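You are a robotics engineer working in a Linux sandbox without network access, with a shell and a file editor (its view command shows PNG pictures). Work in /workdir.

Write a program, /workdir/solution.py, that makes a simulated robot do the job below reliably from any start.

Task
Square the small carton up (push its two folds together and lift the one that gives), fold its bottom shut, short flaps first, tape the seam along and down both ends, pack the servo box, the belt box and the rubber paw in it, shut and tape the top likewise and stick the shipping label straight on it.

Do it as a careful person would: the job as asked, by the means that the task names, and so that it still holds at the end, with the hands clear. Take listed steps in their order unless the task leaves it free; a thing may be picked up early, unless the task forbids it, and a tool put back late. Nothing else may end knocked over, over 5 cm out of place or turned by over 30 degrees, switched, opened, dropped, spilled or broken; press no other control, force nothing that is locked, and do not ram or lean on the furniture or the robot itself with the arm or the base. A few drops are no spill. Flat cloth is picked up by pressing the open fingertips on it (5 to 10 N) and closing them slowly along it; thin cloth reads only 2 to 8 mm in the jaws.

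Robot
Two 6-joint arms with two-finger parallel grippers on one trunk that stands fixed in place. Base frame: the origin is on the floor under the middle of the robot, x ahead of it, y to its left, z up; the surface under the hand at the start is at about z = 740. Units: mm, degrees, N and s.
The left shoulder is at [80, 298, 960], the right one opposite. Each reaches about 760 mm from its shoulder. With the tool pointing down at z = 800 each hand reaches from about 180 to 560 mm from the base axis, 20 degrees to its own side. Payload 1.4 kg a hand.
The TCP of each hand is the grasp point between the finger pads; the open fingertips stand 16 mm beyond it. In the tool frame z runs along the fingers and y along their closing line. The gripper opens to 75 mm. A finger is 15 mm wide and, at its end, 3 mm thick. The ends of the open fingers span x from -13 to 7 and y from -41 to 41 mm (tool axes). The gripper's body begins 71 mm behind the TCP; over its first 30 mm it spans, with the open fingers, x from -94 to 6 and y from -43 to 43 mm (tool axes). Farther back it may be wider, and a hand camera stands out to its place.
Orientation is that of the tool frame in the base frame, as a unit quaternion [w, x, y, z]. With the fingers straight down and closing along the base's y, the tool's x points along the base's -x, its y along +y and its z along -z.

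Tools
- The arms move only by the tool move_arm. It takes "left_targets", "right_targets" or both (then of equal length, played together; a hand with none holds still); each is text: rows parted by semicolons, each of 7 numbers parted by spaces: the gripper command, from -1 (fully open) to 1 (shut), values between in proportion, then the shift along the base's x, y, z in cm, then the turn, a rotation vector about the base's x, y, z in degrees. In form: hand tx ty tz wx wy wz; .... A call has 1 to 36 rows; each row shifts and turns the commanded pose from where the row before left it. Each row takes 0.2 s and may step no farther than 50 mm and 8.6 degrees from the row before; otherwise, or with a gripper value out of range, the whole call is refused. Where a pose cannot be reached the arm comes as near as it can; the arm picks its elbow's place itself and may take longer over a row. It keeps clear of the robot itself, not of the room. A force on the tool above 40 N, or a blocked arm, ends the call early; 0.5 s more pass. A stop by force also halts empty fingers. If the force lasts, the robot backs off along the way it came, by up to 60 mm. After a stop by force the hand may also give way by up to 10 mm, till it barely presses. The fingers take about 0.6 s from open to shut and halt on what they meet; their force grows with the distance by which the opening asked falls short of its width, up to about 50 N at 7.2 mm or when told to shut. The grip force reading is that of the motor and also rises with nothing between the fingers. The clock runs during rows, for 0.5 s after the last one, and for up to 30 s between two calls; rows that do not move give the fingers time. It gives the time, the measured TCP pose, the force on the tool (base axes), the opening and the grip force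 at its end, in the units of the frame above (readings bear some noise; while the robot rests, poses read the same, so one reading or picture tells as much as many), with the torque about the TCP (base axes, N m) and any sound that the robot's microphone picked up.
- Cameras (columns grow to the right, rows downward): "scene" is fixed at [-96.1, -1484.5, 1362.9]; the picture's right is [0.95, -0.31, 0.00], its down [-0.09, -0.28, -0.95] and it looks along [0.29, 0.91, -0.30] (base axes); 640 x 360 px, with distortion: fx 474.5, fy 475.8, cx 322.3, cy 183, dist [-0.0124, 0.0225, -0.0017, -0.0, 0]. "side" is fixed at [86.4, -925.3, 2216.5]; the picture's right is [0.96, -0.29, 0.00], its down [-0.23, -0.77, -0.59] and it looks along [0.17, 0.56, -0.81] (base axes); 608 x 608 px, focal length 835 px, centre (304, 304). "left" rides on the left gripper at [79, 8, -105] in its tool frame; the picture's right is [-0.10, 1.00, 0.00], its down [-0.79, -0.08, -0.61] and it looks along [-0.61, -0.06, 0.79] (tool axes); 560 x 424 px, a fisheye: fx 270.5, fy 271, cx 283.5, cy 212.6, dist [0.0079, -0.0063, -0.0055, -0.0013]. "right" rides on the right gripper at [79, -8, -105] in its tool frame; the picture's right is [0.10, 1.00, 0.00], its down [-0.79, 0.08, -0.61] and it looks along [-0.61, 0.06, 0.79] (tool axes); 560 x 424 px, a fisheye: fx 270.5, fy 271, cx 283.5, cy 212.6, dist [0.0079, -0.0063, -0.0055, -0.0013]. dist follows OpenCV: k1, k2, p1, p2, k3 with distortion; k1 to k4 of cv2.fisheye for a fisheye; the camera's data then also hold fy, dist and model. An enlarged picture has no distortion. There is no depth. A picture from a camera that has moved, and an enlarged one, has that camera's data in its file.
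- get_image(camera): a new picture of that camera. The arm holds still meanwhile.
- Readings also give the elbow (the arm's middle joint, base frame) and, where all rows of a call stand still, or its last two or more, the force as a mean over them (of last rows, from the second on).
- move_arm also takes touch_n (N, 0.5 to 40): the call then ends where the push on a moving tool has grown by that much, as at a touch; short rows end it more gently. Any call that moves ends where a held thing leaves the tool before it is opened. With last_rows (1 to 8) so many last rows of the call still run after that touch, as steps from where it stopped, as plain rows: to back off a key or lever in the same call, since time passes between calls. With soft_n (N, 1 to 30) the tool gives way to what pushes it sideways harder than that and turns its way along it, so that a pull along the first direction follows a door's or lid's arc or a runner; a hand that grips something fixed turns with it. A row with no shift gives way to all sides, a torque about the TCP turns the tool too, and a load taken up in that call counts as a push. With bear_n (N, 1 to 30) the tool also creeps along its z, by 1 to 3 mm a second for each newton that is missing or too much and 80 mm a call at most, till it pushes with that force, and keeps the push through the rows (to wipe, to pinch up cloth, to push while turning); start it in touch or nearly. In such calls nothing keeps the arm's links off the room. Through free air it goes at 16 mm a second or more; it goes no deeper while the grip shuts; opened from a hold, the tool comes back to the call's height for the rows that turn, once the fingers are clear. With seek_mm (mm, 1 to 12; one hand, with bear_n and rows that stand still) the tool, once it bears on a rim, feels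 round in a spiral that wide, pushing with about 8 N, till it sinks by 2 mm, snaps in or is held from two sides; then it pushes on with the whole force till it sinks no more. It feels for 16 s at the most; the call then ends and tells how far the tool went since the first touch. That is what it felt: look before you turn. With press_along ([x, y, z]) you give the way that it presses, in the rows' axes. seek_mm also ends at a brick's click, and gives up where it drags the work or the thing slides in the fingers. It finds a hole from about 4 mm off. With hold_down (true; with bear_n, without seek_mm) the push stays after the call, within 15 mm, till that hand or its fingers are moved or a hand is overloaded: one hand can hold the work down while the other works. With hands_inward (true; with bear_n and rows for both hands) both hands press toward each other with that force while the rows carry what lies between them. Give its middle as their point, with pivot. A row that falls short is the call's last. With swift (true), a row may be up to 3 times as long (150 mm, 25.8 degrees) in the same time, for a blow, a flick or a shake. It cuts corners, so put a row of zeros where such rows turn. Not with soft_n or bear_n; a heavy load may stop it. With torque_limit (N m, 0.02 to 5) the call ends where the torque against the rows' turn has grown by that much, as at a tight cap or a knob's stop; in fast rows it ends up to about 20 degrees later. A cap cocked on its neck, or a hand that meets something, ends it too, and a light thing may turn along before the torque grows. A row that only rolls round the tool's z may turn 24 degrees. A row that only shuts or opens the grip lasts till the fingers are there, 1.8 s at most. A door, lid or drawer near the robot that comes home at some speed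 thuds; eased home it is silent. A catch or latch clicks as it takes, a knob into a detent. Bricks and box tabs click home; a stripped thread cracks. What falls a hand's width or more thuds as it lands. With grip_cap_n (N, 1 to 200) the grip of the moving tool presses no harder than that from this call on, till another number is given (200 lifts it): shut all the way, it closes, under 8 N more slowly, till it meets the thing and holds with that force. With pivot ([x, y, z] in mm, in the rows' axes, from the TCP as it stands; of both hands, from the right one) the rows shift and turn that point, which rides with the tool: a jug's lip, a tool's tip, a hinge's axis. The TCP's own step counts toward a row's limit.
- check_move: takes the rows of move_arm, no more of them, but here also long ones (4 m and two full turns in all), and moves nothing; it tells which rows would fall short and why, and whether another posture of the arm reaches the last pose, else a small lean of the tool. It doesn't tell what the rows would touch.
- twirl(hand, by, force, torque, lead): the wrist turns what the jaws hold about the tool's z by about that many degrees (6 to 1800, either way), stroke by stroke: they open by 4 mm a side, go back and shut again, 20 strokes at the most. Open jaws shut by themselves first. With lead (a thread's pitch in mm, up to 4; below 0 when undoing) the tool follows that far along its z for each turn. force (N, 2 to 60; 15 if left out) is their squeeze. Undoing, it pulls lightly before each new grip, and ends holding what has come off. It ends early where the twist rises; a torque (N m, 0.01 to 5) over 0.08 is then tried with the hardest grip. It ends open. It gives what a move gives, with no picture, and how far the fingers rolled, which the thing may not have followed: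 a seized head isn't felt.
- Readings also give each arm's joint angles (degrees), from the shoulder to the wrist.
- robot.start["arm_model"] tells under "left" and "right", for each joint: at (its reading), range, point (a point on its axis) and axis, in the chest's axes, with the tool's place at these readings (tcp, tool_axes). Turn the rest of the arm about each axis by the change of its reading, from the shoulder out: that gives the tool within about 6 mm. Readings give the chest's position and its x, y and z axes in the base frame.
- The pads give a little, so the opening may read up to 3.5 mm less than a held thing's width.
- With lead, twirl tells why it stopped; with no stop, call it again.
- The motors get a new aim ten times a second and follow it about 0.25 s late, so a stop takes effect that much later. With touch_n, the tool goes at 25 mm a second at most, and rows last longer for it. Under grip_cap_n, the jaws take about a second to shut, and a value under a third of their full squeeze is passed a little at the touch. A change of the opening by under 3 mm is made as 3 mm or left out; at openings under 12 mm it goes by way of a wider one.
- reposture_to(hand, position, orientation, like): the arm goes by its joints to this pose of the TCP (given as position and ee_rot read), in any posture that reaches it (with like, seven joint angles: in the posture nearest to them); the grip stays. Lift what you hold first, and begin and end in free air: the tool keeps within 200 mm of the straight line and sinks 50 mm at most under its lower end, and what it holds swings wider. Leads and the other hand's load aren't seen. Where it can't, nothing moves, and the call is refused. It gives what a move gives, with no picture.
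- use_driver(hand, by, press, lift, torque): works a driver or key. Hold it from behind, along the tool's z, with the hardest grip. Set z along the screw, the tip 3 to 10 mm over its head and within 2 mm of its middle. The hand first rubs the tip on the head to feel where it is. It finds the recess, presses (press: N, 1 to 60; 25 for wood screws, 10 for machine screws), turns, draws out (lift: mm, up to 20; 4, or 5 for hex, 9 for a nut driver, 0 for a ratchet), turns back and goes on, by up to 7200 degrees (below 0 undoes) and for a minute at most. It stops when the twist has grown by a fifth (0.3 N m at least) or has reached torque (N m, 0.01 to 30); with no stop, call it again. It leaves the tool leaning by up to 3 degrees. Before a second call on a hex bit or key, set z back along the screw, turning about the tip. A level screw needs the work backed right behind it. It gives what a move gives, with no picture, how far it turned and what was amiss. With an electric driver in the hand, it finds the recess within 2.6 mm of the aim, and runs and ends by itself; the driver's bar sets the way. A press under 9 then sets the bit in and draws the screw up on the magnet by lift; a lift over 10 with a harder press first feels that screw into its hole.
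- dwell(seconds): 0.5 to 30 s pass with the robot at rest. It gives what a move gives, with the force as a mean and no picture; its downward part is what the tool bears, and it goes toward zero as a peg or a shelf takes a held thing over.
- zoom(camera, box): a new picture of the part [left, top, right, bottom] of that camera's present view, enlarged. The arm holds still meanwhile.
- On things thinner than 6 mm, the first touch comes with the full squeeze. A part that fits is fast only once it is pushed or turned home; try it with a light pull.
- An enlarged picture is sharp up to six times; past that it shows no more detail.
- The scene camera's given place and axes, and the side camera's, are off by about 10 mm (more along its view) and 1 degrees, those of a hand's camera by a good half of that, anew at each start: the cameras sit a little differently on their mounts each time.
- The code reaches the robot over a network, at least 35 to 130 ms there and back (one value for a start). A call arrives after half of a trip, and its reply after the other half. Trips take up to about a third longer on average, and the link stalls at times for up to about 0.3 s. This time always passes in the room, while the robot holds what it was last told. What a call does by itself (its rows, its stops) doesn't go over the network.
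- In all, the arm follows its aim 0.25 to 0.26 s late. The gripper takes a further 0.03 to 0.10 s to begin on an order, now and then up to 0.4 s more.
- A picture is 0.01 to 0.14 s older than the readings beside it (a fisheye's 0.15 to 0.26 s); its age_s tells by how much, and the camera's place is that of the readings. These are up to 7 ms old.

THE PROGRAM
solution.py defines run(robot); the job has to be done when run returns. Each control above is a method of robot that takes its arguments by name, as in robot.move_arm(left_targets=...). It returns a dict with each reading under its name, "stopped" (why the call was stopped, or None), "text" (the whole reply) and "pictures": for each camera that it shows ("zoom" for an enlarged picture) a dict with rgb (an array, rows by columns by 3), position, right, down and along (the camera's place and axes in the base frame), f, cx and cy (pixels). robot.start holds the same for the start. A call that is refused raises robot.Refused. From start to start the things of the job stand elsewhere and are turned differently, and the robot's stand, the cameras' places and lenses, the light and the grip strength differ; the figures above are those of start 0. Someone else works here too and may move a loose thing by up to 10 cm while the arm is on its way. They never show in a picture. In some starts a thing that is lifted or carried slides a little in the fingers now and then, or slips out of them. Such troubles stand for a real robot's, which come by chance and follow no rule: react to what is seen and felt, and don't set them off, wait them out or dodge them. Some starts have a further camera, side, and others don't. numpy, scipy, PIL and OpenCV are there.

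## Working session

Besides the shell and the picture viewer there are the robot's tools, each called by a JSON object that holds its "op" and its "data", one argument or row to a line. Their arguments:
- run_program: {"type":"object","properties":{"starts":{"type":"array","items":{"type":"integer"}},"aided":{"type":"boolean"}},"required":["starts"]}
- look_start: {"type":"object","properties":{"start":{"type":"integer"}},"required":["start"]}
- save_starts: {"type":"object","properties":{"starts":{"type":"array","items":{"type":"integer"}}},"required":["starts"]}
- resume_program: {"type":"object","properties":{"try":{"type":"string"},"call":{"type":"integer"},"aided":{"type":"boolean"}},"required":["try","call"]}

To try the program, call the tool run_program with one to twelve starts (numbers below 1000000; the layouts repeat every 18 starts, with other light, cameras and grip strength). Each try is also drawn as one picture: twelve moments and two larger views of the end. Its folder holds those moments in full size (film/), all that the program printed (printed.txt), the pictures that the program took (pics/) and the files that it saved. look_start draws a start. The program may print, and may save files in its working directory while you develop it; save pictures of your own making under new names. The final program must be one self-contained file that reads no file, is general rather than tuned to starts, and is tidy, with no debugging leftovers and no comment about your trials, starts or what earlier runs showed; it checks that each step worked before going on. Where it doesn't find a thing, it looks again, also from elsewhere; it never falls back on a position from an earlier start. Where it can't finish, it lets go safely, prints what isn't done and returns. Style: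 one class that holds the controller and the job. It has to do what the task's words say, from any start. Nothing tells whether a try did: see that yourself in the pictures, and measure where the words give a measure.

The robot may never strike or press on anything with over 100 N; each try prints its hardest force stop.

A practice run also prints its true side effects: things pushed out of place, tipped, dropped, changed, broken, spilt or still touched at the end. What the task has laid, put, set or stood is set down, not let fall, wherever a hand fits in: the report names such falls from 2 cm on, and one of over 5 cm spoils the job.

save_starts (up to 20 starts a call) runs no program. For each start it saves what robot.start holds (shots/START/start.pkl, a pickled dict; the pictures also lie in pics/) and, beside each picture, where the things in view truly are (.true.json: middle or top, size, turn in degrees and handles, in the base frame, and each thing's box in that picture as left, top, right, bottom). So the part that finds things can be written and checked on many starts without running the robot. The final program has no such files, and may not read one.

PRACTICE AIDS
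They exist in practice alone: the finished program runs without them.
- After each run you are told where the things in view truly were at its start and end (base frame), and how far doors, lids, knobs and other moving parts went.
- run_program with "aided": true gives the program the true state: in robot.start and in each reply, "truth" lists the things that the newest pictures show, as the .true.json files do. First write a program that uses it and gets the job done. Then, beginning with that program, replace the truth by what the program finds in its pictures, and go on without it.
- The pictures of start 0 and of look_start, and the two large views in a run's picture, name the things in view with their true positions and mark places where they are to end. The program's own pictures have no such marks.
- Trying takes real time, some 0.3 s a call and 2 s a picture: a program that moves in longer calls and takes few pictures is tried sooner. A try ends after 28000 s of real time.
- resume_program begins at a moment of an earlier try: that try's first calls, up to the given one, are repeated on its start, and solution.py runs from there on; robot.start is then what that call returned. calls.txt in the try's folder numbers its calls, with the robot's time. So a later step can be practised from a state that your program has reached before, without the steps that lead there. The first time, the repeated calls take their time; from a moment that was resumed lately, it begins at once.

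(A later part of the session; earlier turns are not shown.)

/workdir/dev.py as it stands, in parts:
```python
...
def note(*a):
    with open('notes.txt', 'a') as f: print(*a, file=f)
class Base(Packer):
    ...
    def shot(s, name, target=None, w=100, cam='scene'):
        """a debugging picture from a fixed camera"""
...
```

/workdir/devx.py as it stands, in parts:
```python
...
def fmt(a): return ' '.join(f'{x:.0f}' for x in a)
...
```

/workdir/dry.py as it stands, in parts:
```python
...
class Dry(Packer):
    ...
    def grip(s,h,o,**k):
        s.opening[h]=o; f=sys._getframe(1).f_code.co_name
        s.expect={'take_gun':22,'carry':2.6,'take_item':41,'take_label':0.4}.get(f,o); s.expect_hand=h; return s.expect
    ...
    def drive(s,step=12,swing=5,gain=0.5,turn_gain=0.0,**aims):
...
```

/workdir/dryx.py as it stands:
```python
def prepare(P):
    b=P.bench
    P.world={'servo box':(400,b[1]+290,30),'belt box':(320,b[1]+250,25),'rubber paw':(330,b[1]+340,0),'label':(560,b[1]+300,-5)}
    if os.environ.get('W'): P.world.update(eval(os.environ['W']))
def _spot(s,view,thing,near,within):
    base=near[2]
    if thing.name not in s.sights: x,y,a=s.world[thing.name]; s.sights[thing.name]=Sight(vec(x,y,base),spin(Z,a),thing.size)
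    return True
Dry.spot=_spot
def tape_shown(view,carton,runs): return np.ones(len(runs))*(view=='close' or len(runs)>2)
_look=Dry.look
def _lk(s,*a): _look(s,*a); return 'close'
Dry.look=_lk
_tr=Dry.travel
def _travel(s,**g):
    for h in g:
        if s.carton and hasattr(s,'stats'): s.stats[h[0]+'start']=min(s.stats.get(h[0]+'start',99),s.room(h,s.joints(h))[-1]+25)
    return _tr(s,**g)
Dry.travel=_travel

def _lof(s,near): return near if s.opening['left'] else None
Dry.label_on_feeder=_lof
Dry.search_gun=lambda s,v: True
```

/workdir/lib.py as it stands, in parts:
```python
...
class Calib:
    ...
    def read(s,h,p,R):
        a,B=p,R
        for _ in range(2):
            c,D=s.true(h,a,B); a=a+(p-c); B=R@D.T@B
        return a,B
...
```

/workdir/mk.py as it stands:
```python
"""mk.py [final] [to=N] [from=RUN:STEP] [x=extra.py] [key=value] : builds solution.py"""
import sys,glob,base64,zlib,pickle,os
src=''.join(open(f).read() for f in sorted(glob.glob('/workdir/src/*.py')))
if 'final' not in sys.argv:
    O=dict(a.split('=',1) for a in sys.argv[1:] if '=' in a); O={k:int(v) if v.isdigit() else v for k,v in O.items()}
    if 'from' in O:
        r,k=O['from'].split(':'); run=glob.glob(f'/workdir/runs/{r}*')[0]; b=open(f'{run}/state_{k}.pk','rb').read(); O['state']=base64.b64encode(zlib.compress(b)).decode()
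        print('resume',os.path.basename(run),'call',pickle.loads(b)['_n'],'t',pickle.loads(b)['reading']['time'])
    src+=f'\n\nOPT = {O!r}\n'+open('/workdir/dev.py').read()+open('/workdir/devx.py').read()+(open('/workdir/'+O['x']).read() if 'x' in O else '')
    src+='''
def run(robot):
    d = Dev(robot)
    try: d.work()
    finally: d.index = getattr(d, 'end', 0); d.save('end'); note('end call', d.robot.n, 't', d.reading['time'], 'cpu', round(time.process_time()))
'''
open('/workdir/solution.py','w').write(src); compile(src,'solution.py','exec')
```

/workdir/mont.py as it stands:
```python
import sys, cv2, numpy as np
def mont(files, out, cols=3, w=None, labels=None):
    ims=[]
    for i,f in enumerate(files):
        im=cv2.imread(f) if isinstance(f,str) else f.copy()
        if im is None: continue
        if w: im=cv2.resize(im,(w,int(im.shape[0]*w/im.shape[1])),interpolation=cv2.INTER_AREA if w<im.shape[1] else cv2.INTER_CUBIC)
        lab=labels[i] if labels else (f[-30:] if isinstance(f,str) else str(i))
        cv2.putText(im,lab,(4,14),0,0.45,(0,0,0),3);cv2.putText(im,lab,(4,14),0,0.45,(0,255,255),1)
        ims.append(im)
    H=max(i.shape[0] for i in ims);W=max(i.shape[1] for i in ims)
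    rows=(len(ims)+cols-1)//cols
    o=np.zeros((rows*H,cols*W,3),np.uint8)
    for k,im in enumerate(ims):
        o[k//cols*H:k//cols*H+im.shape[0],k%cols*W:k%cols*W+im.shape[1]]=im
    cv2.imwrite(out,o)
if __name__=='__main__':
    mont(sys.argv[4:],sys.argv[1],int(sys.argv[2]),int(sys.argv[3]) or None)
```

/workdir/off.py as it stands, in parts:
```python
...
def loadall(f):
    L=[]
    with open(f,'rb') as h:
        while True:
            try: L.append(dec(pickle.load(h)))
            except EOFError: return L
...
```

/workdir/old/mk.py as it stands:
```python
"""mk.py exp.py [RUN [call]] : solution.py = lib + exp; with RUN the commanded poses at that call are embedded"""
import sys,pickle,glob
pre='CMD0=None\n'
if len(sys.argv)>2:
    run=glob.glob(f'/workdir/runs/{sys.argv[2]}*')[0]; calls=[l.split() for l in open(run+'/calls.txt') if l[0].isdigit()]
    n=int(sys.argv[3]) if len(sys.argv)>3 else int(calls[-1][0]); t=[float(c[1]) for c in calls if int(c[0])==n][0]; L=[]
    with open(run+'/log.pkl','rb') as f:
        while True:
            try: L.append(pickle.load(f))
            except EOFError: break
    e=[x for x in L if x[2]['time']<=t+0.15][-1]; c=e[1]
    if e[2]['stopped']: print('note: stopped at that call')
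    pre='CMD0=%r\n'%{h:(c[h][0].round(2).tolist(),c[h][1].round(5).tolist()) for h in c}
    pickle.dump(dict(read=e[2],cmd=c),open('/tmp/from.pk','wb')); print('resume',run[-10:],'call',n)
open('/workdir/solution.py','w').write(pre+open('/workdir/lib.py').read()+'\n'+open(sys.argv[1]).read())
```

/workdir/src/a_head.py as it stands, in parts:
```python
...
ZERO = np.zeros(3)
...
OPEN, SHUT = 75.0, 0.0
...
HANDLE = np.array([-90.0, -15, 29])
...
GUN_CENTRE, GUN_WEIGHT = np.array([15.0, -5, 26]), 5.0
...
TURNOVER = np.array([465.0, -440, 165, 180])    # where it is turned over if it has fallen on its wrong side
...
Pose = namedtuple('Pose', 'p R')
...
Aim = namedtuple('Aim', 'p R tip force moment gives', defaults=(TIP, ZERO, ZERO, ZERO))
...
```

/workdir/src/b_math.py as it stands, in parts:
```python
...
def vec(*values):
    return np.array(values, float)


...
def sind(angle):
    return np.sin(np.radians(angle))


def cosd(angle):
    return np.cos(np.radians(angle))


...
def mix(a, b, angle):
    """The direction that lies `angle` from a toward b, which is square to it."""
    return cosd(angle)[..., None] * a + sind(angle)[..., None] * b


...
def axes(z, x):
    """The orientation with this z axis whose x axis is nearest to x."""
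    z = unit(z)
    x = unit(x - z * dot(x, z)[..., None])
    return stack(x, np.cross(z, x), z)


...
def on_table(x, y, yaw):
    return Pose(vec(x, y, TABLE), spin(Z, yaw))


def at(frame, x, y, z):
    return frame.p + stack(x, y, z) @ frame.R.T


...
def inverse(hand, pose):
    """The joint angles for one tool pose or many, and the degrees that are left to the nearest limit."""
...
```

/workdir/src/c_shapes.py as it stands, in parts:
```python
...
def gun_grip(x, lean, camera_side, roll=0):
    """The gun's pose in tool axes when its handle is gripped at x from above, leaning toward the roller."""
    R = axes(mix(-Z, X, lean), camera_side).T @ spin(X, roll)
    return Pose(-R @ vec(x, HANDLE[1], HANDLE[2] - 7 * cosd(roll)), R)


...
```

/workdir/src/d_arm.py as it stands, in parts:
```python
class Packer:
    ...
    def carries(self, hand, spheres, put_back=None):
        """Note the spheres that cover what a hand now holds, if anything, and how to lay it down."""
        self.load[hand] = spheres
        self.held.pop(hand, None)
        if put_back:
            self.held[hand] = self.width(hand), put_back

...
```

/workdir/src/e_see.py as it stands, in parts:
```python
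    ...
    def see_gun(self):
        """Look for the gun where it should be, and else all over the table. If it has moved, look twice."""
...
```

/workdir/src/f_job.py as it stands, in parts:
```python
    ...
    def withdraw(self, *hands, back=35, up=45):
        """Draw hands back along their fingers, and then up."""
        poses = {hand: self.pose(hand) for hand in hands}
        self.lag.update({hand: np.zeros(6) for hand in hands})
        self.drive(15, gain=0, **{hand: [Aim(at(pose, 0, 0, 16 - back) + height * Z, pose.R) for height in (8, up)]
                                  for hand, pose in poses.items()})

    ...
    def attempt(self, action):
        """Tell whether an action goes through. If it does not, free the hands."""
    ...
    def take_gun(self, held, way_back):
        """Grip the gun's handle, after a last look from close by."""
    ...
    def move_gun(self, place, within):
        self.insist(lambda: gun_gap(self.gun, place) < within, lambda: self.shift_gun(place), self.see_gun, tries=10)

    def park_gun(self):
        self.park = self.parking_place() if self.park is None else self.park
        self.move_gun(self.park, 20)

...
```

```bash
cd /workdir && cat > x7.py <<'EOF'
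class Dev(Dev):
    def lay_gun(s, held, place): note(s.robot.n, 'lay', fmt(place)); super().lay_gun(held, place)
    def turn_gun_over(s):
        note(s.robot.n, 'turn over', fmt(s.gun)); super().turn_gun_over(); s.shot('turned', target=vec(*s.gun[:2], 780), w=80)
    def flip(s):
        s.move_gun(TURNOVER * (1, 1, 1, 0), 25)
        s.take_gun(gun_grip(-105, -25, X), s.gun)
        frame = on_table(*s.gun[:3])
        stages = [(-105, 30, 25), (-85, 160, 27), (-66, 295, 37), (-66, 295, 78)]
        stages += [(260 * cosd(rise) - 155, 260 * sind(rise) + 25 * cosd(rise), 28 + rise / 2) for rise in range(70, -1, -14)]
        s.carries('right', ())
        s.grip('right', SHUT, grip_cap_n=20)
        for x, z, lean in stages:
            s.drive(10, gain=0, right=Aim(at(frame, x, HANDLE[1], z), frame.R @ axes(mix(-Z, -X, lean), X), ZERO, GUN_WEIGHT * min(z / 295, 1) * Z))
            s.shot('flip', target=vec(*s.gun[:2], 880), w=90)
        s.gun = s.gun + (0, 0, -180, 180)
        s.grip('right', 66, grip_cap_n=200)
        s.withdraw('right', back=55, up=60)
    def steps(s):
        L = super().steps()
        def drops():
            s.attempt(s.flip)
            s.see_gun(); s.shot('tumbled', target=vec(*s.gun[:2], 780), w=60)
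            s.park_gun()
        return L[:1] + [('drops', drops)]
EOF
python3 mk.py x=x7.py to=1; python3 dry.py 425 -70 | tail -25
```

```text
1 lay the tape gun ready 9 calls 22 s 2 pics 
2 lay the flat carton out 8 calls 28 s 2 pics 
3 square the carton up 18 calls 45 s 3 pics 
4 stand it on its top 22 calls 51 s 4 pics rlean -4
5 turn the carton to shut its bottom 8 calls 21 s 2 pics rlean -4
6 fold the short flaps of the bottom 62 calls 131 s 6 pics rlean -14
7 fold the long flaps of the bottom 33 calls 66 s 4 pics 
8 tape the bottom 69 calls 145 s 8 pics Traceback (most recent call last):
  File "/workdir/dry.py", line 78, in <module>
    else: go(setup(tuple(map(float,sys.argv[1:3])) or (415,-70)),len(sys.argv)<4,list(map(int,sys.argv[3:])))
          ~~^^^^^^^^^^^^^^^^^^^^^^^^^^^^^^^^^^^^^^^^^^^^^^^^^^^^^^^^^^^^^^^^^^^^^^^^^^^^^^^^^^^^^^^^^^^^^^^^^
  File "/workdir/dry.py", line 62, in go
    try: step()
         ~~~~^^
  File "src", line 2110, in <lambda>
  File "/workdir/dry.py", line 48, in insist
    act(); (look or s.see_carton)()
           ~~~~~~~~~~~~~~~~~~~~~~^^
  File "src", line 1206, in see_tipped
  File "src", line 1053, in colours
AttributeError: 'NoneType' object has no attribute 'clear'
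```

{"op": "run_program", "data": {
  "starts": [121,100],
  "aided": true
}}

```text
start 121: the program ran to its end; ended at 378 s after 142 calls; force stops 1, the hardest at 40 N; side effects: none; picture: runs/094_start121/film.png
truly, at the start (base frame, mm): small carton middle [450.0, -66.0, 742.0], turned -80.0 degrees; servo box middle [404.0, 185.0, 764.0], turned 78.0 degrees; small carton inside top [408.0, -73.0, 818.0], turned -80.0 degrees; belt box middle [338.0, 256.0, 761.0], turned 73.0 degrees; rubber paw middle [429.0, 286.0, 764.0], turned -105.0 degrees; shipping label middle [559.0, 215.0, 815.0], turned -64.0 degrees; small carton left bottom flap middle [363.0, -45.0, 748.0], turned to 0.0 degrees (shut 90.0, open 0.0); small carton front bottom flap middle [365.0, -81.0, 742.0], turned to 0.0 degrees (shut 90.0, open 0.0); small carton left wall middle [444.0, -31.0, 748.0], turned to 2.0 degrees (shut 90.0, open 0.0); shop rag middle [83.0, 772.0, 961.0], its own corners [[193.0, 658.0, 961.0], [199.0, 876.0, 961.0], [-21.0, 882.0, 961.0], [-27.0, 664.0, 961.0]], 100% lying open; small carton back bottom flap middle [391.0, -228.0, 751.0], turned to 0.0 degrees (shut 90.0, open 0.0); small carton right bottom flap middle [401.0, -262.0, 744.0], turned to -0.0 degrees (shut 90.0, open 0.0); small carton left top flap middle [525.0, -17.0, 748.0], turned to 0.0 degrees (shut 90.0, open 0.0); small carton back wall middle [476.0, -214.0, 751.0], turned to 178.0 degrees (shut 90.0, open 0.0); small carton front top flap middle [535.0, -51.0, 742.0], turned to 0.0 degrees (shut 90.0, open 0.0); top tool chest drawer middle [-100.0, 617.0, 872.0], slid to 0.0 (shut 0.0, open 375.0)
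truly, at the end (base frame, mm): small carton middle [376.0, -27.0, 742.0], turned -59.0 degrees; servo box middle [404.0, 185.0, 764.0], turned 78.0 degrees; small carton inside top [340.0, -49.0, 818.0], turned -59.0 degrees; belt box middle [338.0, 256.0, 761.0], turned 73.0 degrees; rubber paw middle [429.0, 286.0, 764.0], turned -105.0 degrees; shipping label middle [559.0, 215.0, 815.0], turned -64.0 degrees; order board middle [381.0, 245.0, 744.0], turned 75.0 degrees; red tape gun middle [431.0, -570.0, 769.0], turned 35.0 degrees; label feeder middle [582.0, 226.0, 777.0], turned -64.0 degrees; teal t-shirt middle [639.0, 430.0, 772.0], its own corners (two of the hem, then the upper outer ends) [[554.0, 415.0, 742.0], [631.0, 434.0, 741.0], [687.0, 331.0, 741.0], [582.0, 503.0, 741.0]], the middle of its top edge [728.0, 402.0, 742.0], 20% lying open; small carton left top flap middle [428.0, 46.0, 748.0], turned to 0.0 degrees (shut 90.0, open 0.0); small carton left wall middle [357.0, 3.0, 748.0], turned to 2.0 degrees (shut 90.0, open 0.0); small carton front top flap middle [449.0, 18.0, 742.0], turned to 0.0 degrees (shut 90.0, open 0.0)
truly, parts that move: small carton left bottom flap turns from 90 (shut) to 0 (open) degrees: 0 at the start, 0 to 0 on the way, 0 at the end; small carton front bottom flap turns from 90 (shut) to 0 (open) degrees: 0 at the start, 0 to 0.1 on the way, 0.1 at the end; small carton left wall turns from 90 (shut) to 0 (open) degrees: 2 at the start, 2 to 2 on the way, 2 at the end; small carton back bottom flap turns from 90 (shut) to 0 (open) degrees: 0 at the start, 0 to 0.4 on the way, 0.4 at the end; small carton right bottom flap turns from 90 (shut) to 0 (open) degrees: -0 at the start, -0 to -0 on the way, -0 at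 the end; small carton left top flap turns from 90 (shut) to 0 (open) degrees: 0 at the start, 0 to 0 on the way, 0 at the end; small carton back wall turns from 90 (shut) to 0 (open) degrees: 178 at the start, 178 to 178 on the way, 178 at the end; small carton front top flap turns from 90 (shut) to 0 (open) degrees: 0 at the start, 0 to 0 on the way, 0 at the end
Trouble: a move ended early: stopped in row 9 (right hand): the arm was blocked; the commanded pose is now the measured one.
Trouble: the tape gun is no longer where it was.
while letting go: a move ended early: stopped in row 2 (right hand): the force on the tool passed its limit at 40 N (the readings are from after the stop); the commanded pose is now the measured one
The carton is packed, taped and labelled.

start 100: the program ran to its end; ended at 418 s after 158 calls; force stops 0; side effects: none; picture: runs/094_start100/film.png
truly, at the start (base frame, mm): small carton middle [418.0, -88.0, 742.0], turned -109.0 degrees; servo box middle [379.0, 203.0, 764.0], turned -173.0 degrees; small carton inside top [378.0, -75.0, 818.0], turned -109.0 degrees; belt box middle [332.0, 118.0, 761.0], turned -178.0 degrees; rubber paw middle [275.0, 194.0, 764.0], turned 4.0 degrees; shipping label middle [532.0, 199.0, 815.0], turned -113.0 degrees; small carton front bottom flap middle [336.0, -61.0, 742.0], turned to 0.0 degrees (shut 90.0, open 0.0); small carton left bottom flap middle [351.0, -29.0, 748.0], turned to 0.0 degrees (shut 90.0, open 0.0); order board middle [329.0, 161.0, 744.0], turned -176.0 degrees; small carton left wall middle [430.0, -55.0, 748.0], turned to 2.0 degrees (shut 90.0, open 0.0); small carton back bottom flap middle [289.0, -203.0, 751.0], turned to 0.0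 degrees (shut 90.0, open 0.0); small carton back wall middle [371.0, -230.0, 751.0], turned to 178.0 degrees (shut 90.0, open 0.0); small carton right bottom flap middle [281.0, -237.0, 744.0], turned to -0.0 degrees (shut 90.0, open 0.0); small carton right wall middle [360.0, -264.0, 744.0], turned to 2.0 degrees (shut 90.0, open 0.0); small carton left top flap middle [508.0, -81.0, 748.0], turned to 0.0 degrees (shut 90.0, open 0.0); small carton front top flap middle [500.0, -115.0, 742.0], turned to 0.0 degrees (shut 90.0, open 0.0)
truly, at the end (base frame, mm): servo box middle [379.0, 203.0, 764.0], turned -173.0 degrees; small carton inside top [378.0, -71.0, 818.0], turned -109.0 degrees; belt box middle [332.0, 118.0, 761.0], turned -178.0 degrees; rubber paw middle [275.0, 194.0, 764.0], turned 4.0 degrees; shipping label middle [532.0, 199.0, 815.0], turned -113.0 degrees; red tape gun middle [327.0, -611.0, 769.0], turned 22.0 degrees; order board middle [329.0, 161.0, 744.0], turned -176.0 degrees; teal t-shirt middle [589.0, 429.0, 772.0], its own corners (two of the hem, then the upper outer ends) [[504.0, 415.0, 742.0], [581.0, 433.0, 741.0], [637.0, 331.0, 741.0], [532.0, 503.0, 741.0]], the middle of its top edge [679.0, 402.0, 742.0], 20% lying open; label feeder middle [556.0, 189.0, 777.0], turned -113.0 degrees; small carton right top flap middle [437.0, -286.0, 744.0], turned to -0.0 degrees (shut 90.0, open 0.0); small carton right wall middle [359.0, -260.0, 744.0], turned to 2.0 degrees (shut 90.0, open 0.0); small carton right bottom flap middle [281.0, -233.0, 744.0], turned to 0.0 degrees (shut 90.0, open 0.0); small carton left bottom flap middle [351.0, -25.0, 748.0], turned to 0.0 degrees (shut 90.0, open 0.0); small carton back top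 flap middle [452.0, -254.0, 751.0], turned to 0.4 degrees (shut 90.0, open 0.0); small carton back wall middle [370.0, -226.0, 751.0], turned to 178.0 degrees (shut 90.0, open 0.0)
truly, parts that move: small carton front bottom flap turns from 90 (shut) to 0 (open) degrees: 0 at the start, 0 to 0 on the way, 0 at the end; small carton left bottom flap turns from 90 (shut) to 0 (open) degrees: 0 at the start, 0 to 0 on the way, 0 at the end; small carton left wall turns from 90 (shut) to 0 (open) degrees: 2 at the start, 2 to 2 on the way, 2 at the end; small carton back bottom flap turns from 90 (shut) to 0 (open) degrees: 0 at the start, 0 to 0 on the way, 0 at the end; small carton back wall turns from 90 (shut) to 0 (open) degrees: 178 at the start, 178 to 178 on the way, 178 at the end; small carton right bottom flap turns from 90 (shut) to 0 (open) degrees: -0 at the start, -0 to -0 on the way, 0 at the end; small carton right wall turns from 90 (shut) to 0 (open) degrees: 2 at the start, 2 to 2 on the way, 2 at the end; small carton left top flap turns from 90 (shut) to 0 (open) degrees: 0 at the start, 0 to 0 on the way, 0 at the end
Trouble: a move ended early: stopped in row 7 (right hand): the arm was blocked; the commanded pose is now the measured one.
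The carton is packed, taped and labelled.
```

```bash
cd /workdir; for r in 094_start121 094_start100; do echo "#### $r"; grep -v "^ *File\|^Traceback" runs/$r/notes.txt | grep -v " flip wall" | cut -c1-200; grep -n "flip\|turn_gun\|FAILED" runs/$r/moves.txt | cut -c1-150; ls runs/$r/*.jpg; done
```

```text
#### 094_start121
== 0 survey the table call 0 t 0.0 cpu 1
bench [425. -70.] gun [ 424.2 -468.4   10.     0. ] carton 445 -163 -83
42   gun True 421 -471 11 0 ([459.0, -442.0, 769.0], 14.0, 0)
46   carton 0.26 guess 445 -163 -83 2 0 0 0 0 fit 439 -162 -83 2 0 0 0 0 true 463 -141 -80 2 0 -0 0 0 z 742 2.6s
48 s0 wall 2 b 0 0 0 0 t 0 0 0 0 [450.0, -66.0, 742.0] -80.0 0
50   gun True 421 -470 11 0 ([459.0, -442.0, 769.0], 14.0, 0)
58 lay 443 -455 88 0
63   gun True 447 -450 88 0 ([480.0, -422.0, 771.0], 92.0, 3)
65   gun True 450 -451 89 0 ([480.0, -422.0, 771.0], 92.0, 3)
73 lay 465 -440 165 0
78   gun True 460 -443 165 0 ([494.0, -417.0, 771.0], 168.0, 6)
80   gun True 456 -440 165 0 ([494.0, -417.0, 771.0], 168.0, 6)
94   TROUBLE a move ended early: stopped in row 9 (right hand): the arm was blocked; the commanded pose is now the measured one ['attempt', 'flip', 'run_rows']
98   gun True 596 -390 97 0 ([631.0, -356.0, 769.0], 102.0, 0)
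100   gun True 602 -389 100 0 ([631.0, -356.0, 769.0], 102.0, 0)
101 tumbled wall 2 b 0 0 0 0 t 0 0 0 0 [403.0, -51.0, 742.0] -54.0 0
110   gun True 511 -410 98 0 ([541.0, -380.0, 769.0], 101.0, 0)
112   gun True 510 -410 98 0 ([541.0, -380.0, 769.0], 101.0, 0)
115   gun True 551 -430 97 0 ([541.0, -380.0, 769.0], 101.0, 0)
115   TROUBLE the tape gun is no longer where it was ['attempt', 'shift_gun', 'take_gun']
120   gun True 511 -409 98 0 ([541.0, -380.0, 769.0], 101.0, 0)
122   gun True 512 -407 98 0 ([541.0, -380.0, 769.0], 101.0, 0)
124   gun True 522 -411 98 0 ([541.0, -380.0, 769.0], 101.0, 0)
137 lay 380 -600 30 0
142   gun True 391 -594 32 0 ([431.0, -570.0, 769.0], 35.0, 0)
end call 142 t 378.0 cpu 103
22:88 flip | r at 559 -451 758 miss 2 -2 12 lag -3 2 -9 1 0 -0 F -3 1 -2 w 22.1 
23:90 flip | r at 540 -445 881 miss 1 -3 19 lag -3 2 -9 1 0 -0 F 4 0 -5 w 21.8 
24:92 flip | r at 529 -442 1026 miss -5 -1 9 lag -3 2 -9 1 0 -0 F 1 -1 -4 w 21.8 
25:94 FAILED a move ended early: stopped in row 9 (right hand): the arm was blocked; the commanded pose is now the measured one
runs/094_start121/047_s0.jpg
runs/094_start121/088_flip.jpg
runs/094_start121/090_flip.jpg
runs/094_start121/092_flip.jpg
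runs/094_start121/100_tumbled.jpg
#### 094_start100
== 0 survey the table call 0 t 0.0 cpu 1
bench [425. -75.] gun [ 464.6 -432.8   19.8    0. ] carton 400 -141 -106
42   gun True 454 -436 18 0 ([438.0, -453.0, 769.0], 16.0, 0)
46   carton 0.29 guess 400 -141 -106 2 0 0 0 0 fit 395 -143 -106 2 0 0 0 0 true 393 -160 -109 2 0 -0 0 0 z 742 1.9s
48 s0 wall 2 b 0 0 0 0 t 0 0 0 0 [418.0, -88.0, 742.0] -109.0 0
50   gun True 453 -438 18 0 ([438.0, -453.0, 769.0], 16.0, 0)
60 lay 458 -439 73 0
65   gun True 456 -435 72 0 ([438.0, -452.0, 769.0], 70.0, 1)
68   gun True 459 -436 72 0 ([438.0, -452.0, 769.0], 70.0, 1)
76 lay 465 -440 165 0
81   gun True 461 -442 164 0 ([443.0, -462.0, 769.0], 161.0, 0)
83   gun True 454 -438 163 0 ([443.0, -462.0, 769.0], 161.0, 0)
105   TROUBLE a move ended early: stopped in row 7 (right hand): the arm was blocked; the commanded pose is now the measured one ['attempt', 'flip', 'run_rows']
109   gun True 473 -397 56 -90 ([458.0, -419.0, 789.0], 58.0, 90)
111   gun True 474 -398 57 -90 ([458.0, -419.0, 789.0], 58.0, 90)
112 tumbled wall 2 b 0 0 0 0 t 0 0 0 0 [418.0, -88.0, 742.0] -109.0 0
118   gun True 523 -432 54 -90 ([507.0, -454.0, 789.0], 54.0, 90)
124   gun True 568 -467 45 -90 ([551.0, -491.0, 789.0], 45.0, 90)
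131   gun True 647 -538 26 0 ([624.0, -565.0, 769.0], 24.0, 0)
133   gun True 648 -538 26 0 ([624.0, -565.0, 769.0], 24.0, 0)
143   gun True 572 -508 25 0 ([550.0, -530.0, 769.0], 23.0, 0)
145   gun True 569 -512 25 0 ([550.0, -530.0, 769.0], 23.0, 0)
153 lay 350 -600 25 0
158   gun True 352 -599 25 0 ([327.0, -611.0, 769.0], 22.0, 0)
end call 158 t 417.9 cpu 105
24:91 flip | r at 559 -454 762 miss 0 0 8 lag -2 2 -8 0 0 -0 F -1 0 -1 w 21.8 
25:93 flip | r at 540 -446 881 miss 0 -2 19 lag -2 2 -8 0 0 -0 F -0 0 -4 w 21.8 
26:95 flip | r at 526 -442 1028 miss -4 -1 7 lag -2 2 -8 0 0 -0 F 7 -1 -2 w 21.8 
27:97 flip | r at 522 -440 1026 miss 0 -2 9 lag -2 2 -8 0 0 -0 F 3 -0 -3 w 21.8 
28:99 flip | r at 521 -439 992 miss 2 -4 1 lag -2 2 -8 0 0 -0 F -1 0 -3 w 21.8 
29:101 flip | r at 484 -428 991 miss -16 2 -21 lag -2 2 -8 0 0 -0 F 3 -1 0 w 21.8 
30:103 flip | r at 461 -421 989 miss -39 8 -56 lag -2 2 -8 0 0 -0 F 1 -0 5 w 21.8 
31:105 FAILED a move ended early: stopped in row 7 (right hand): the arm was blocked; the commanded pose is now the measured one
runs/094_start100/047_s0.jpg
runs/094_start100/091_flip.jpg
runs/094_start100/093_flip.jpg
runs/094_start100/095_flip.jpg
runs/094_start100/097_flip.jpg
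runs/094_start100/099_flip.jpg
runs/094_start100/101_flip.jpg
runs/094_start100/103_flip.jpg
runs/094_start100/111_tumbled.jpg
```

```bash
cd /workdir && python3 mont.py v/a.png 4 440 runs/094_start100/*_flip.jpg runs/094_start100/*tumbled.jpg runs/094_start121/*_flip.jpg runs/094_start121/*tumbled.jpg
```

```text
(no output)
```

View /workdir/v/a.png

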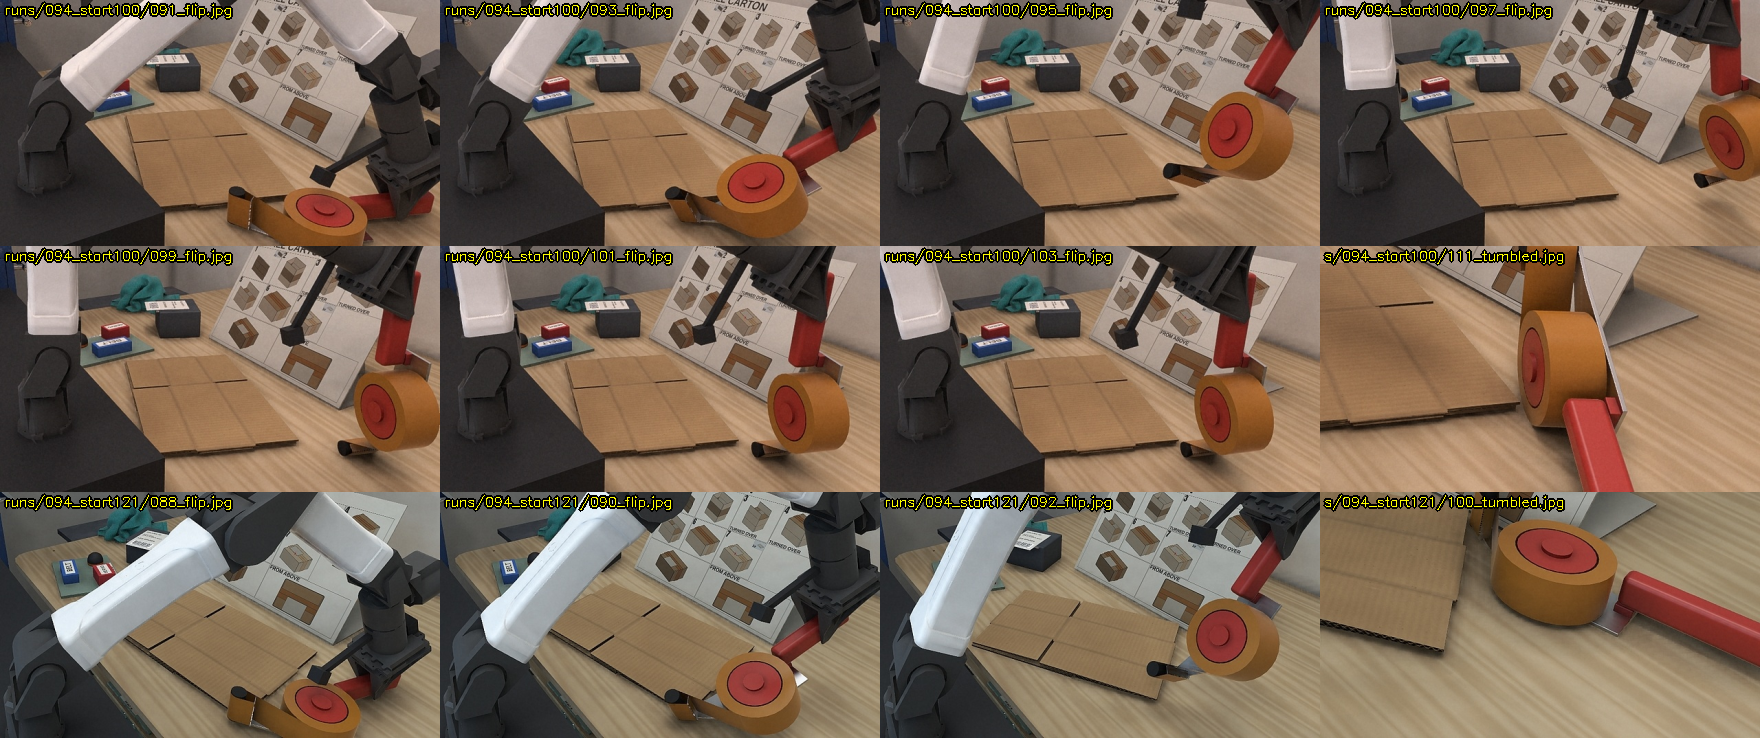

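```bash
cd /workdir && cat > t53.py <<'EOF'
exec(open('off.py').read())
def m(fr,s,z,l): return inverse('right',Pose(at(fr,s,15,z),fr.R@axes(mix(-Z,-X,l),X)))
for x,y,yaw in ((465,-440,165),(490,-440,165),(465,-460,165)):
    fr=on_table(x,y,yaw); print(x,y,yaw)
    for s,z in ((-105,29),(-50,160),(0,290),(50,290),(90,280),(120,280),(0,280),(-25,237),(44,187),(105,29)):
        ok=[l for l in range(-50,90,5) if m(fr,s,z,l)[1]>6]; print('   ',s,z,(min(ok),max(ok)) if ok else None,end='')
    print()
fr=on_table(465,-440,165)
for st in ((-66,295,78),(0,285,55),(0,285,65),(70,285,-5)): print(st,m(fr,*st))
EOF
python3 t53.py
```

```text
465 -440 165
    -105 29 (15, 80)    -50 160 (10, 85)    0 290 (20, 85)    50 290 (15, 85)    90 280 (10, 85)    120 280 (10, 85)    0 280 (20, 85)    -25 237 (15, 85)    44 187 (0, 85)    105 29 (-30, 60)
490 -440 165
    -105 29 (20, 80)    -50 160 (15, 85)    0 290 (20, 85)    50 290 (15, 85)    90 280 (10, 85)    120 280 (10, 85)    0 280 (20, 85)    -25 237 (20, 85)    44 187 (0, 85)    105 29 (-25, 60)
465 -460 165
    -105 29 (20, 80)    -50 160 (10, 85)    0 290 (20, 85)    50 290 (15, 85)    90 280 (10, 85)    120 280 (10, 85)    0 280 (20, 85)    -25 237 (15, 85)    44 187 (0, 85)    105 29 (-30, 60)
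(-66, 295, 78) (array([-22.6,   3.7, 122.3, -23.9,  82.6,  -1.6]), np.float64(52.73723503662055))
(0, 285, 55) (array([-23.2,  -2.6, 111.9,  15.9,  83.3,  -4.7]), np.float64(63.09309574706754))
(0, 285, 65) (array([-23.7,  -7.5, 123.8,  -1.1,  82.1,  -3.7]), np.float64(51.17068718117366))
(70, 285, -5) (array([-21.2,  41.2,  38.7, 105. ,  90.5,  -6.2]), np.float64(-17.043239081833647))
```

```bash
cd /workdir && python3 - <<'EOF'
exec(open('off.py').read())
for c in loadall('runs/094_start121/calls.pk'):
    if c['n'] in (92,94,95,96,116,117): print(c['n'],c['name'],str(c['args'])[:200],'\n',c['reply'].get('text','')[:900],'\n')
EOF
```

```text
92 move_arm {'right_targets': '1.0000 -0.1209 0.0269 0.9670 -0.1861 -0.8057 0.0010; 1.0000 -0.1209 0.0269 0.9670 -0.1861 -0.8057 0.0010; 1.0000 -0.1209 0.0269 0.9670 -0.1861 -0.8057 0.0010; 1.0000 -0.1209 0.0269  
 time: 244.0
left_position: [359.5, 360.7, 958.3]
left_ee_rot: [0.044, -0.002, 0.999, 0.006]
left_wrist_force: [1.2, 0.8, 0.6]
left_moment: [0.0, 0.04, 0.0]
left_width: 0.0
left_finger_force: 43.1
left_joint angles: [-10.1, 12.2, 0.0, 95.3, 67.5, 89.8, -9.9]
left_elbow: [135.1, 313.0, 1218.0]
right_position: [557.5, -419.7, 1045.5]
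right_ee_rot: [0.379, 0.091, 0.921, -0.025]
right_wrist_force: [1.4, -1.3, -4.5]
right_moment: [0.04, -0.3, -0.03]
right_width: 21.8
right_finger_force: 22.1
right_joint angles: [-14.5, 23.8, 0.0, 69.5, 42.2, 86.6, -1.7]
right_elbow: [182.1, -332.0, 1202.1]
right joints allow a turn about the tool's z of: [120.0, -120.0]
chest position: [-0.0, 0.0, 960.0]
chest axes: [[1.0, 0.0, -0.0001], [0.0, 1.0, 0.0001], [0.0001, -0.0001, 1.0]] 

94 move_arm {'right_targets': '1.0000 -0.1879 0.0464 0.3645 -1.0906 -4.8002 0.0079; 1.0000 -0.1879 0.0464 0.3645 -1.0906 -4.8002 0.0079; 1.0000 -0.1879 0.0464 0.3645 -1.0906 -4.8002 0.0079; 1.0000 -0.1879 0.0464  
 time: 247.0
left_position: [359.6, 360.5, 958.3]
left_ee_rot: [0.044, -0.002, 0.999, 0.006]
left_wrist_force: [0.2, -0.2, 0.1]
left_moment: [-0.03, 0.0, 0.03]
left_width: 0.0
left_finger_force: 42.6
left_joint angles: [-10.1, 12.2, 0.0, 95.2, 67.5, 89.8, -9.9]
left_elbow: [135.1, 313.0, 1218.0]
right_position: [532.1, -413.8, 1026.4]
right_ee_rot: [0.624, 0.08, 0.776, -0.054]
right_wrist_force: [0.4, 0.0, -2.6]
right_moment: [0.05, 0.02, 0.0]
right_width: 21.8
right_finger_force: 22.4
right_joint angles: [-15.0, 2.2, 0.0, 125.5, -25.2, 85.9, 0.0]
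right_elbow: [88.9, -308.0, 1223.8]
right joints allow a turn about the tool's z of: [110.0, -110.0]
chest position: [-0.0, 0.0, 960.0]
chest axes: [[1.0, 0.0, -0.0001], [0.0, 1.0, 0.0001], [0.0001, -0.0001, 1.0]]
stops so far: 1
stopped in row 9 (right hand): the arm was blocked; the commanded pose is now the measured one 

95 move_arm {'left_targets': '0.5733 0.0000 0.0000 0.0000 0.0000 0.0000 0.0000; 0.5733 0.0000 0.0000 0.0000 0.0000 0.0000 0.0000', 'grip_cap_n': 200} 
 time: 248.2
left_position: [359.6, 360.5, 958.4]
left_ee_rot: [0.044, -0.002, 0.999, 0.006]
left_wrist_force: [0.1, 0.4, 0.4]
left_mean force: [-0.2, -0.24, -0.15]
left_moment: [-0.01, -0.01, 0.0]
left_width: 16.1
left_finger_force: 0.1
left_joint angles: [-10.1, 12.2, 0.0, 95.2, 67.5, 89.8, -9.9]
left_elbow: [135.1, 313.0, 1218.0]
right_position: [532.1, -413.8, 1026.3]
right_ee_rot: [0.624, 0.08, 0.776, -0.054]
right_wrist_force: [0.4, 0.6, -1.0]
right_mean force: [0.12, -0.08, -1.76]
right_moment: [0.14, 0.15, 0.0]
right_width: 21.8
right_finger_force: 21.7
right_joint angles: [-15.0, 2.3, 0.0, 125.5, -25.2, 85.9, 0.0]
right_elbow: [88.9, -308.0, 1223.8]
left joints allow a turn about the tool's z of: [110.0, -130.0]
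chest position: [-0.1, 0.1, 960.0]
chest axes: [[1.0, 0.0, 0.0], [0.0, 1.0, 0.0], [0.0, 0.0, 1.0]]
stops so far: 1 

96 move_arm {'right_targets': '-0.0080 0.0000 0.0000 -0.0100 0.0000 0.0000 0.0000; -0.0080 0.0000 0.0000 0.0000 0.0000 0.0000 0.0000', 'grip_cap_n': 200} 
 time: 249.6
left_position: [359.6, 360.5, 958.4]
left_ee_rot: [0.044, -0.002, 0.999, 0.006]
left_wrist_force: [0.5, -0.2, -0.1]
left_moment: [-0.01, -0.03, -0.01]
left_width: 16.1
left_finger_force: 0.0
left_joint angles: [-10.1, 12.2, 0.0, 95.2, 67.5, 89.8, -9.9]
left_elbow: [135.1, 313.0, 1218.0]
right_position: [537.9, -416.5, 1043.3]
right_ee_rot: [0.652, 0.077, 0.752, -0.061]
right_wrist_force: [0.2, -0.3, -0.6]
right_moment: [0.05, 0.07, 0.01]
right_width: 38.0
right_finger_force: 0.0
right_joint angles: [-14.9, 2.2, 0.0, 125.6, -29.6, 86.3, 0.0]
right_elbow: [88.9, -308.0, 1223.8]
right joints allow a turn about the tool's z of: [110.0, -110.0]
chest position: [-0.1, 0.1, 960.0]
chest axes: [[1.0, 0.0, 0.0], [0.0, 1.0, 0.0], [0.0, 0.0, 1.0]]
stops so far: 1 

116 move_arm {'left_targets': '0.1440 -0.0100 0.0100 0.0000 -0.1147 0.1143 -0.0044; 0.1440 0.0000 0.0000 0.0000 0.0000 0.0000 0.0000', 'grip_cap_n': 200} 
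 time: 323.4
left_position: [359.5, 360.6, 958.3]
left_ee_rot: [0.043, -0.002, 0.999, 0.005]
left_wrist_force: [0.3, -0.7, -0.4]
left_moment: [0.01, -0.01, -0.03]
left_width: 32.0
left_finger_force: 0.1
left_joint angles: [-10.1, 12.3, 0.0, 95.2, 67.5, 89.8, -9.9]
left_elbow: [135.1, 313.0, 1218.0]
right_position: [593.3, -450.8, 909.3]
right_ee_rot: [0.196, 0.624, 0.755, -0.043]
right_wrist_force: [-23.5, 6.0, -8.3]
right_moment: [-0.18, -0.52, 0.03]
right_width: 62.1
right_finger_force: 0.1
right_joint angles: [-15.7, 59.8, 0.0, 31.4, 69.8, 103.5, 61.3]
right_elbow: [299.2, -367.1, 1093.0]
left joints allow a turn about the tool's z of: [110.0, -130.0]
chest position: [-0.1, 0.1, 960.0]
chest axes: [[1.0, 0.0, 0.0], [0.0, 1.0, 0.0], [0.0, 0.0, 1.0]]
stops so far: 1 

117 move_arm {'right_targets': '-1.0000 1.3686 -0.2983 1.4366 -3.8998 -2.9013 0.0878; -1.0000 1.3686 -0.2983 1.4366 -3.8998 -2.9013 0.0878; -1.0000 0.0000 0.0000 0.0000 0.0000 0.0000 0.0000', 'grip_cap_n': 200} 
 time: 324.2
left_position: [359.5, 360.6, 958.3]
left_ee_rot: [0.043, -0.002, 0.999, 0.005]
left_wrist_force: [-0.4, 0.1, 0.5]
left_moment: [0.01, 0.03, -0.04]
left_width: 32.0
left_finger_force: 0.0
left_joint angles: [-10.1, 12.3, 0.0, 95.2, 67.5, 89.8, -9.9]
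left_elbow: [135.1, 313.0, 1218.0]
right_position: [596.5, -451.1, 892.4]
right_ee_rot: [0.194, 0.625, 0.755, -0.052]
right_wrist_force: [5.4, -1.0, 0.1]
right_moment: [-0.01, 0.02, 0.0]
right_width: 74.9
right_finger_force: 0.1
right_joint angles: [-15.3, 61.6, 0.0, 31.8, 68.3, 104.4, 61.5]
right_elbow: [303.0, -367.1, 1086.0]
right joints allow a turn about the tool's z of: [50.0, -10.0]
chest position: [-0.1, 0.1, 960.0]
chest axes: [[1.0, 0.0, 0.0], [0.0, 1.0, 0.0], [0.0, 0.0, 1.0]]
stops so far: 2, the hardest at 40 N
stopped in row 2 (right hand): the force on the tool passed its limit at 40 N (the readings are from after th 
```

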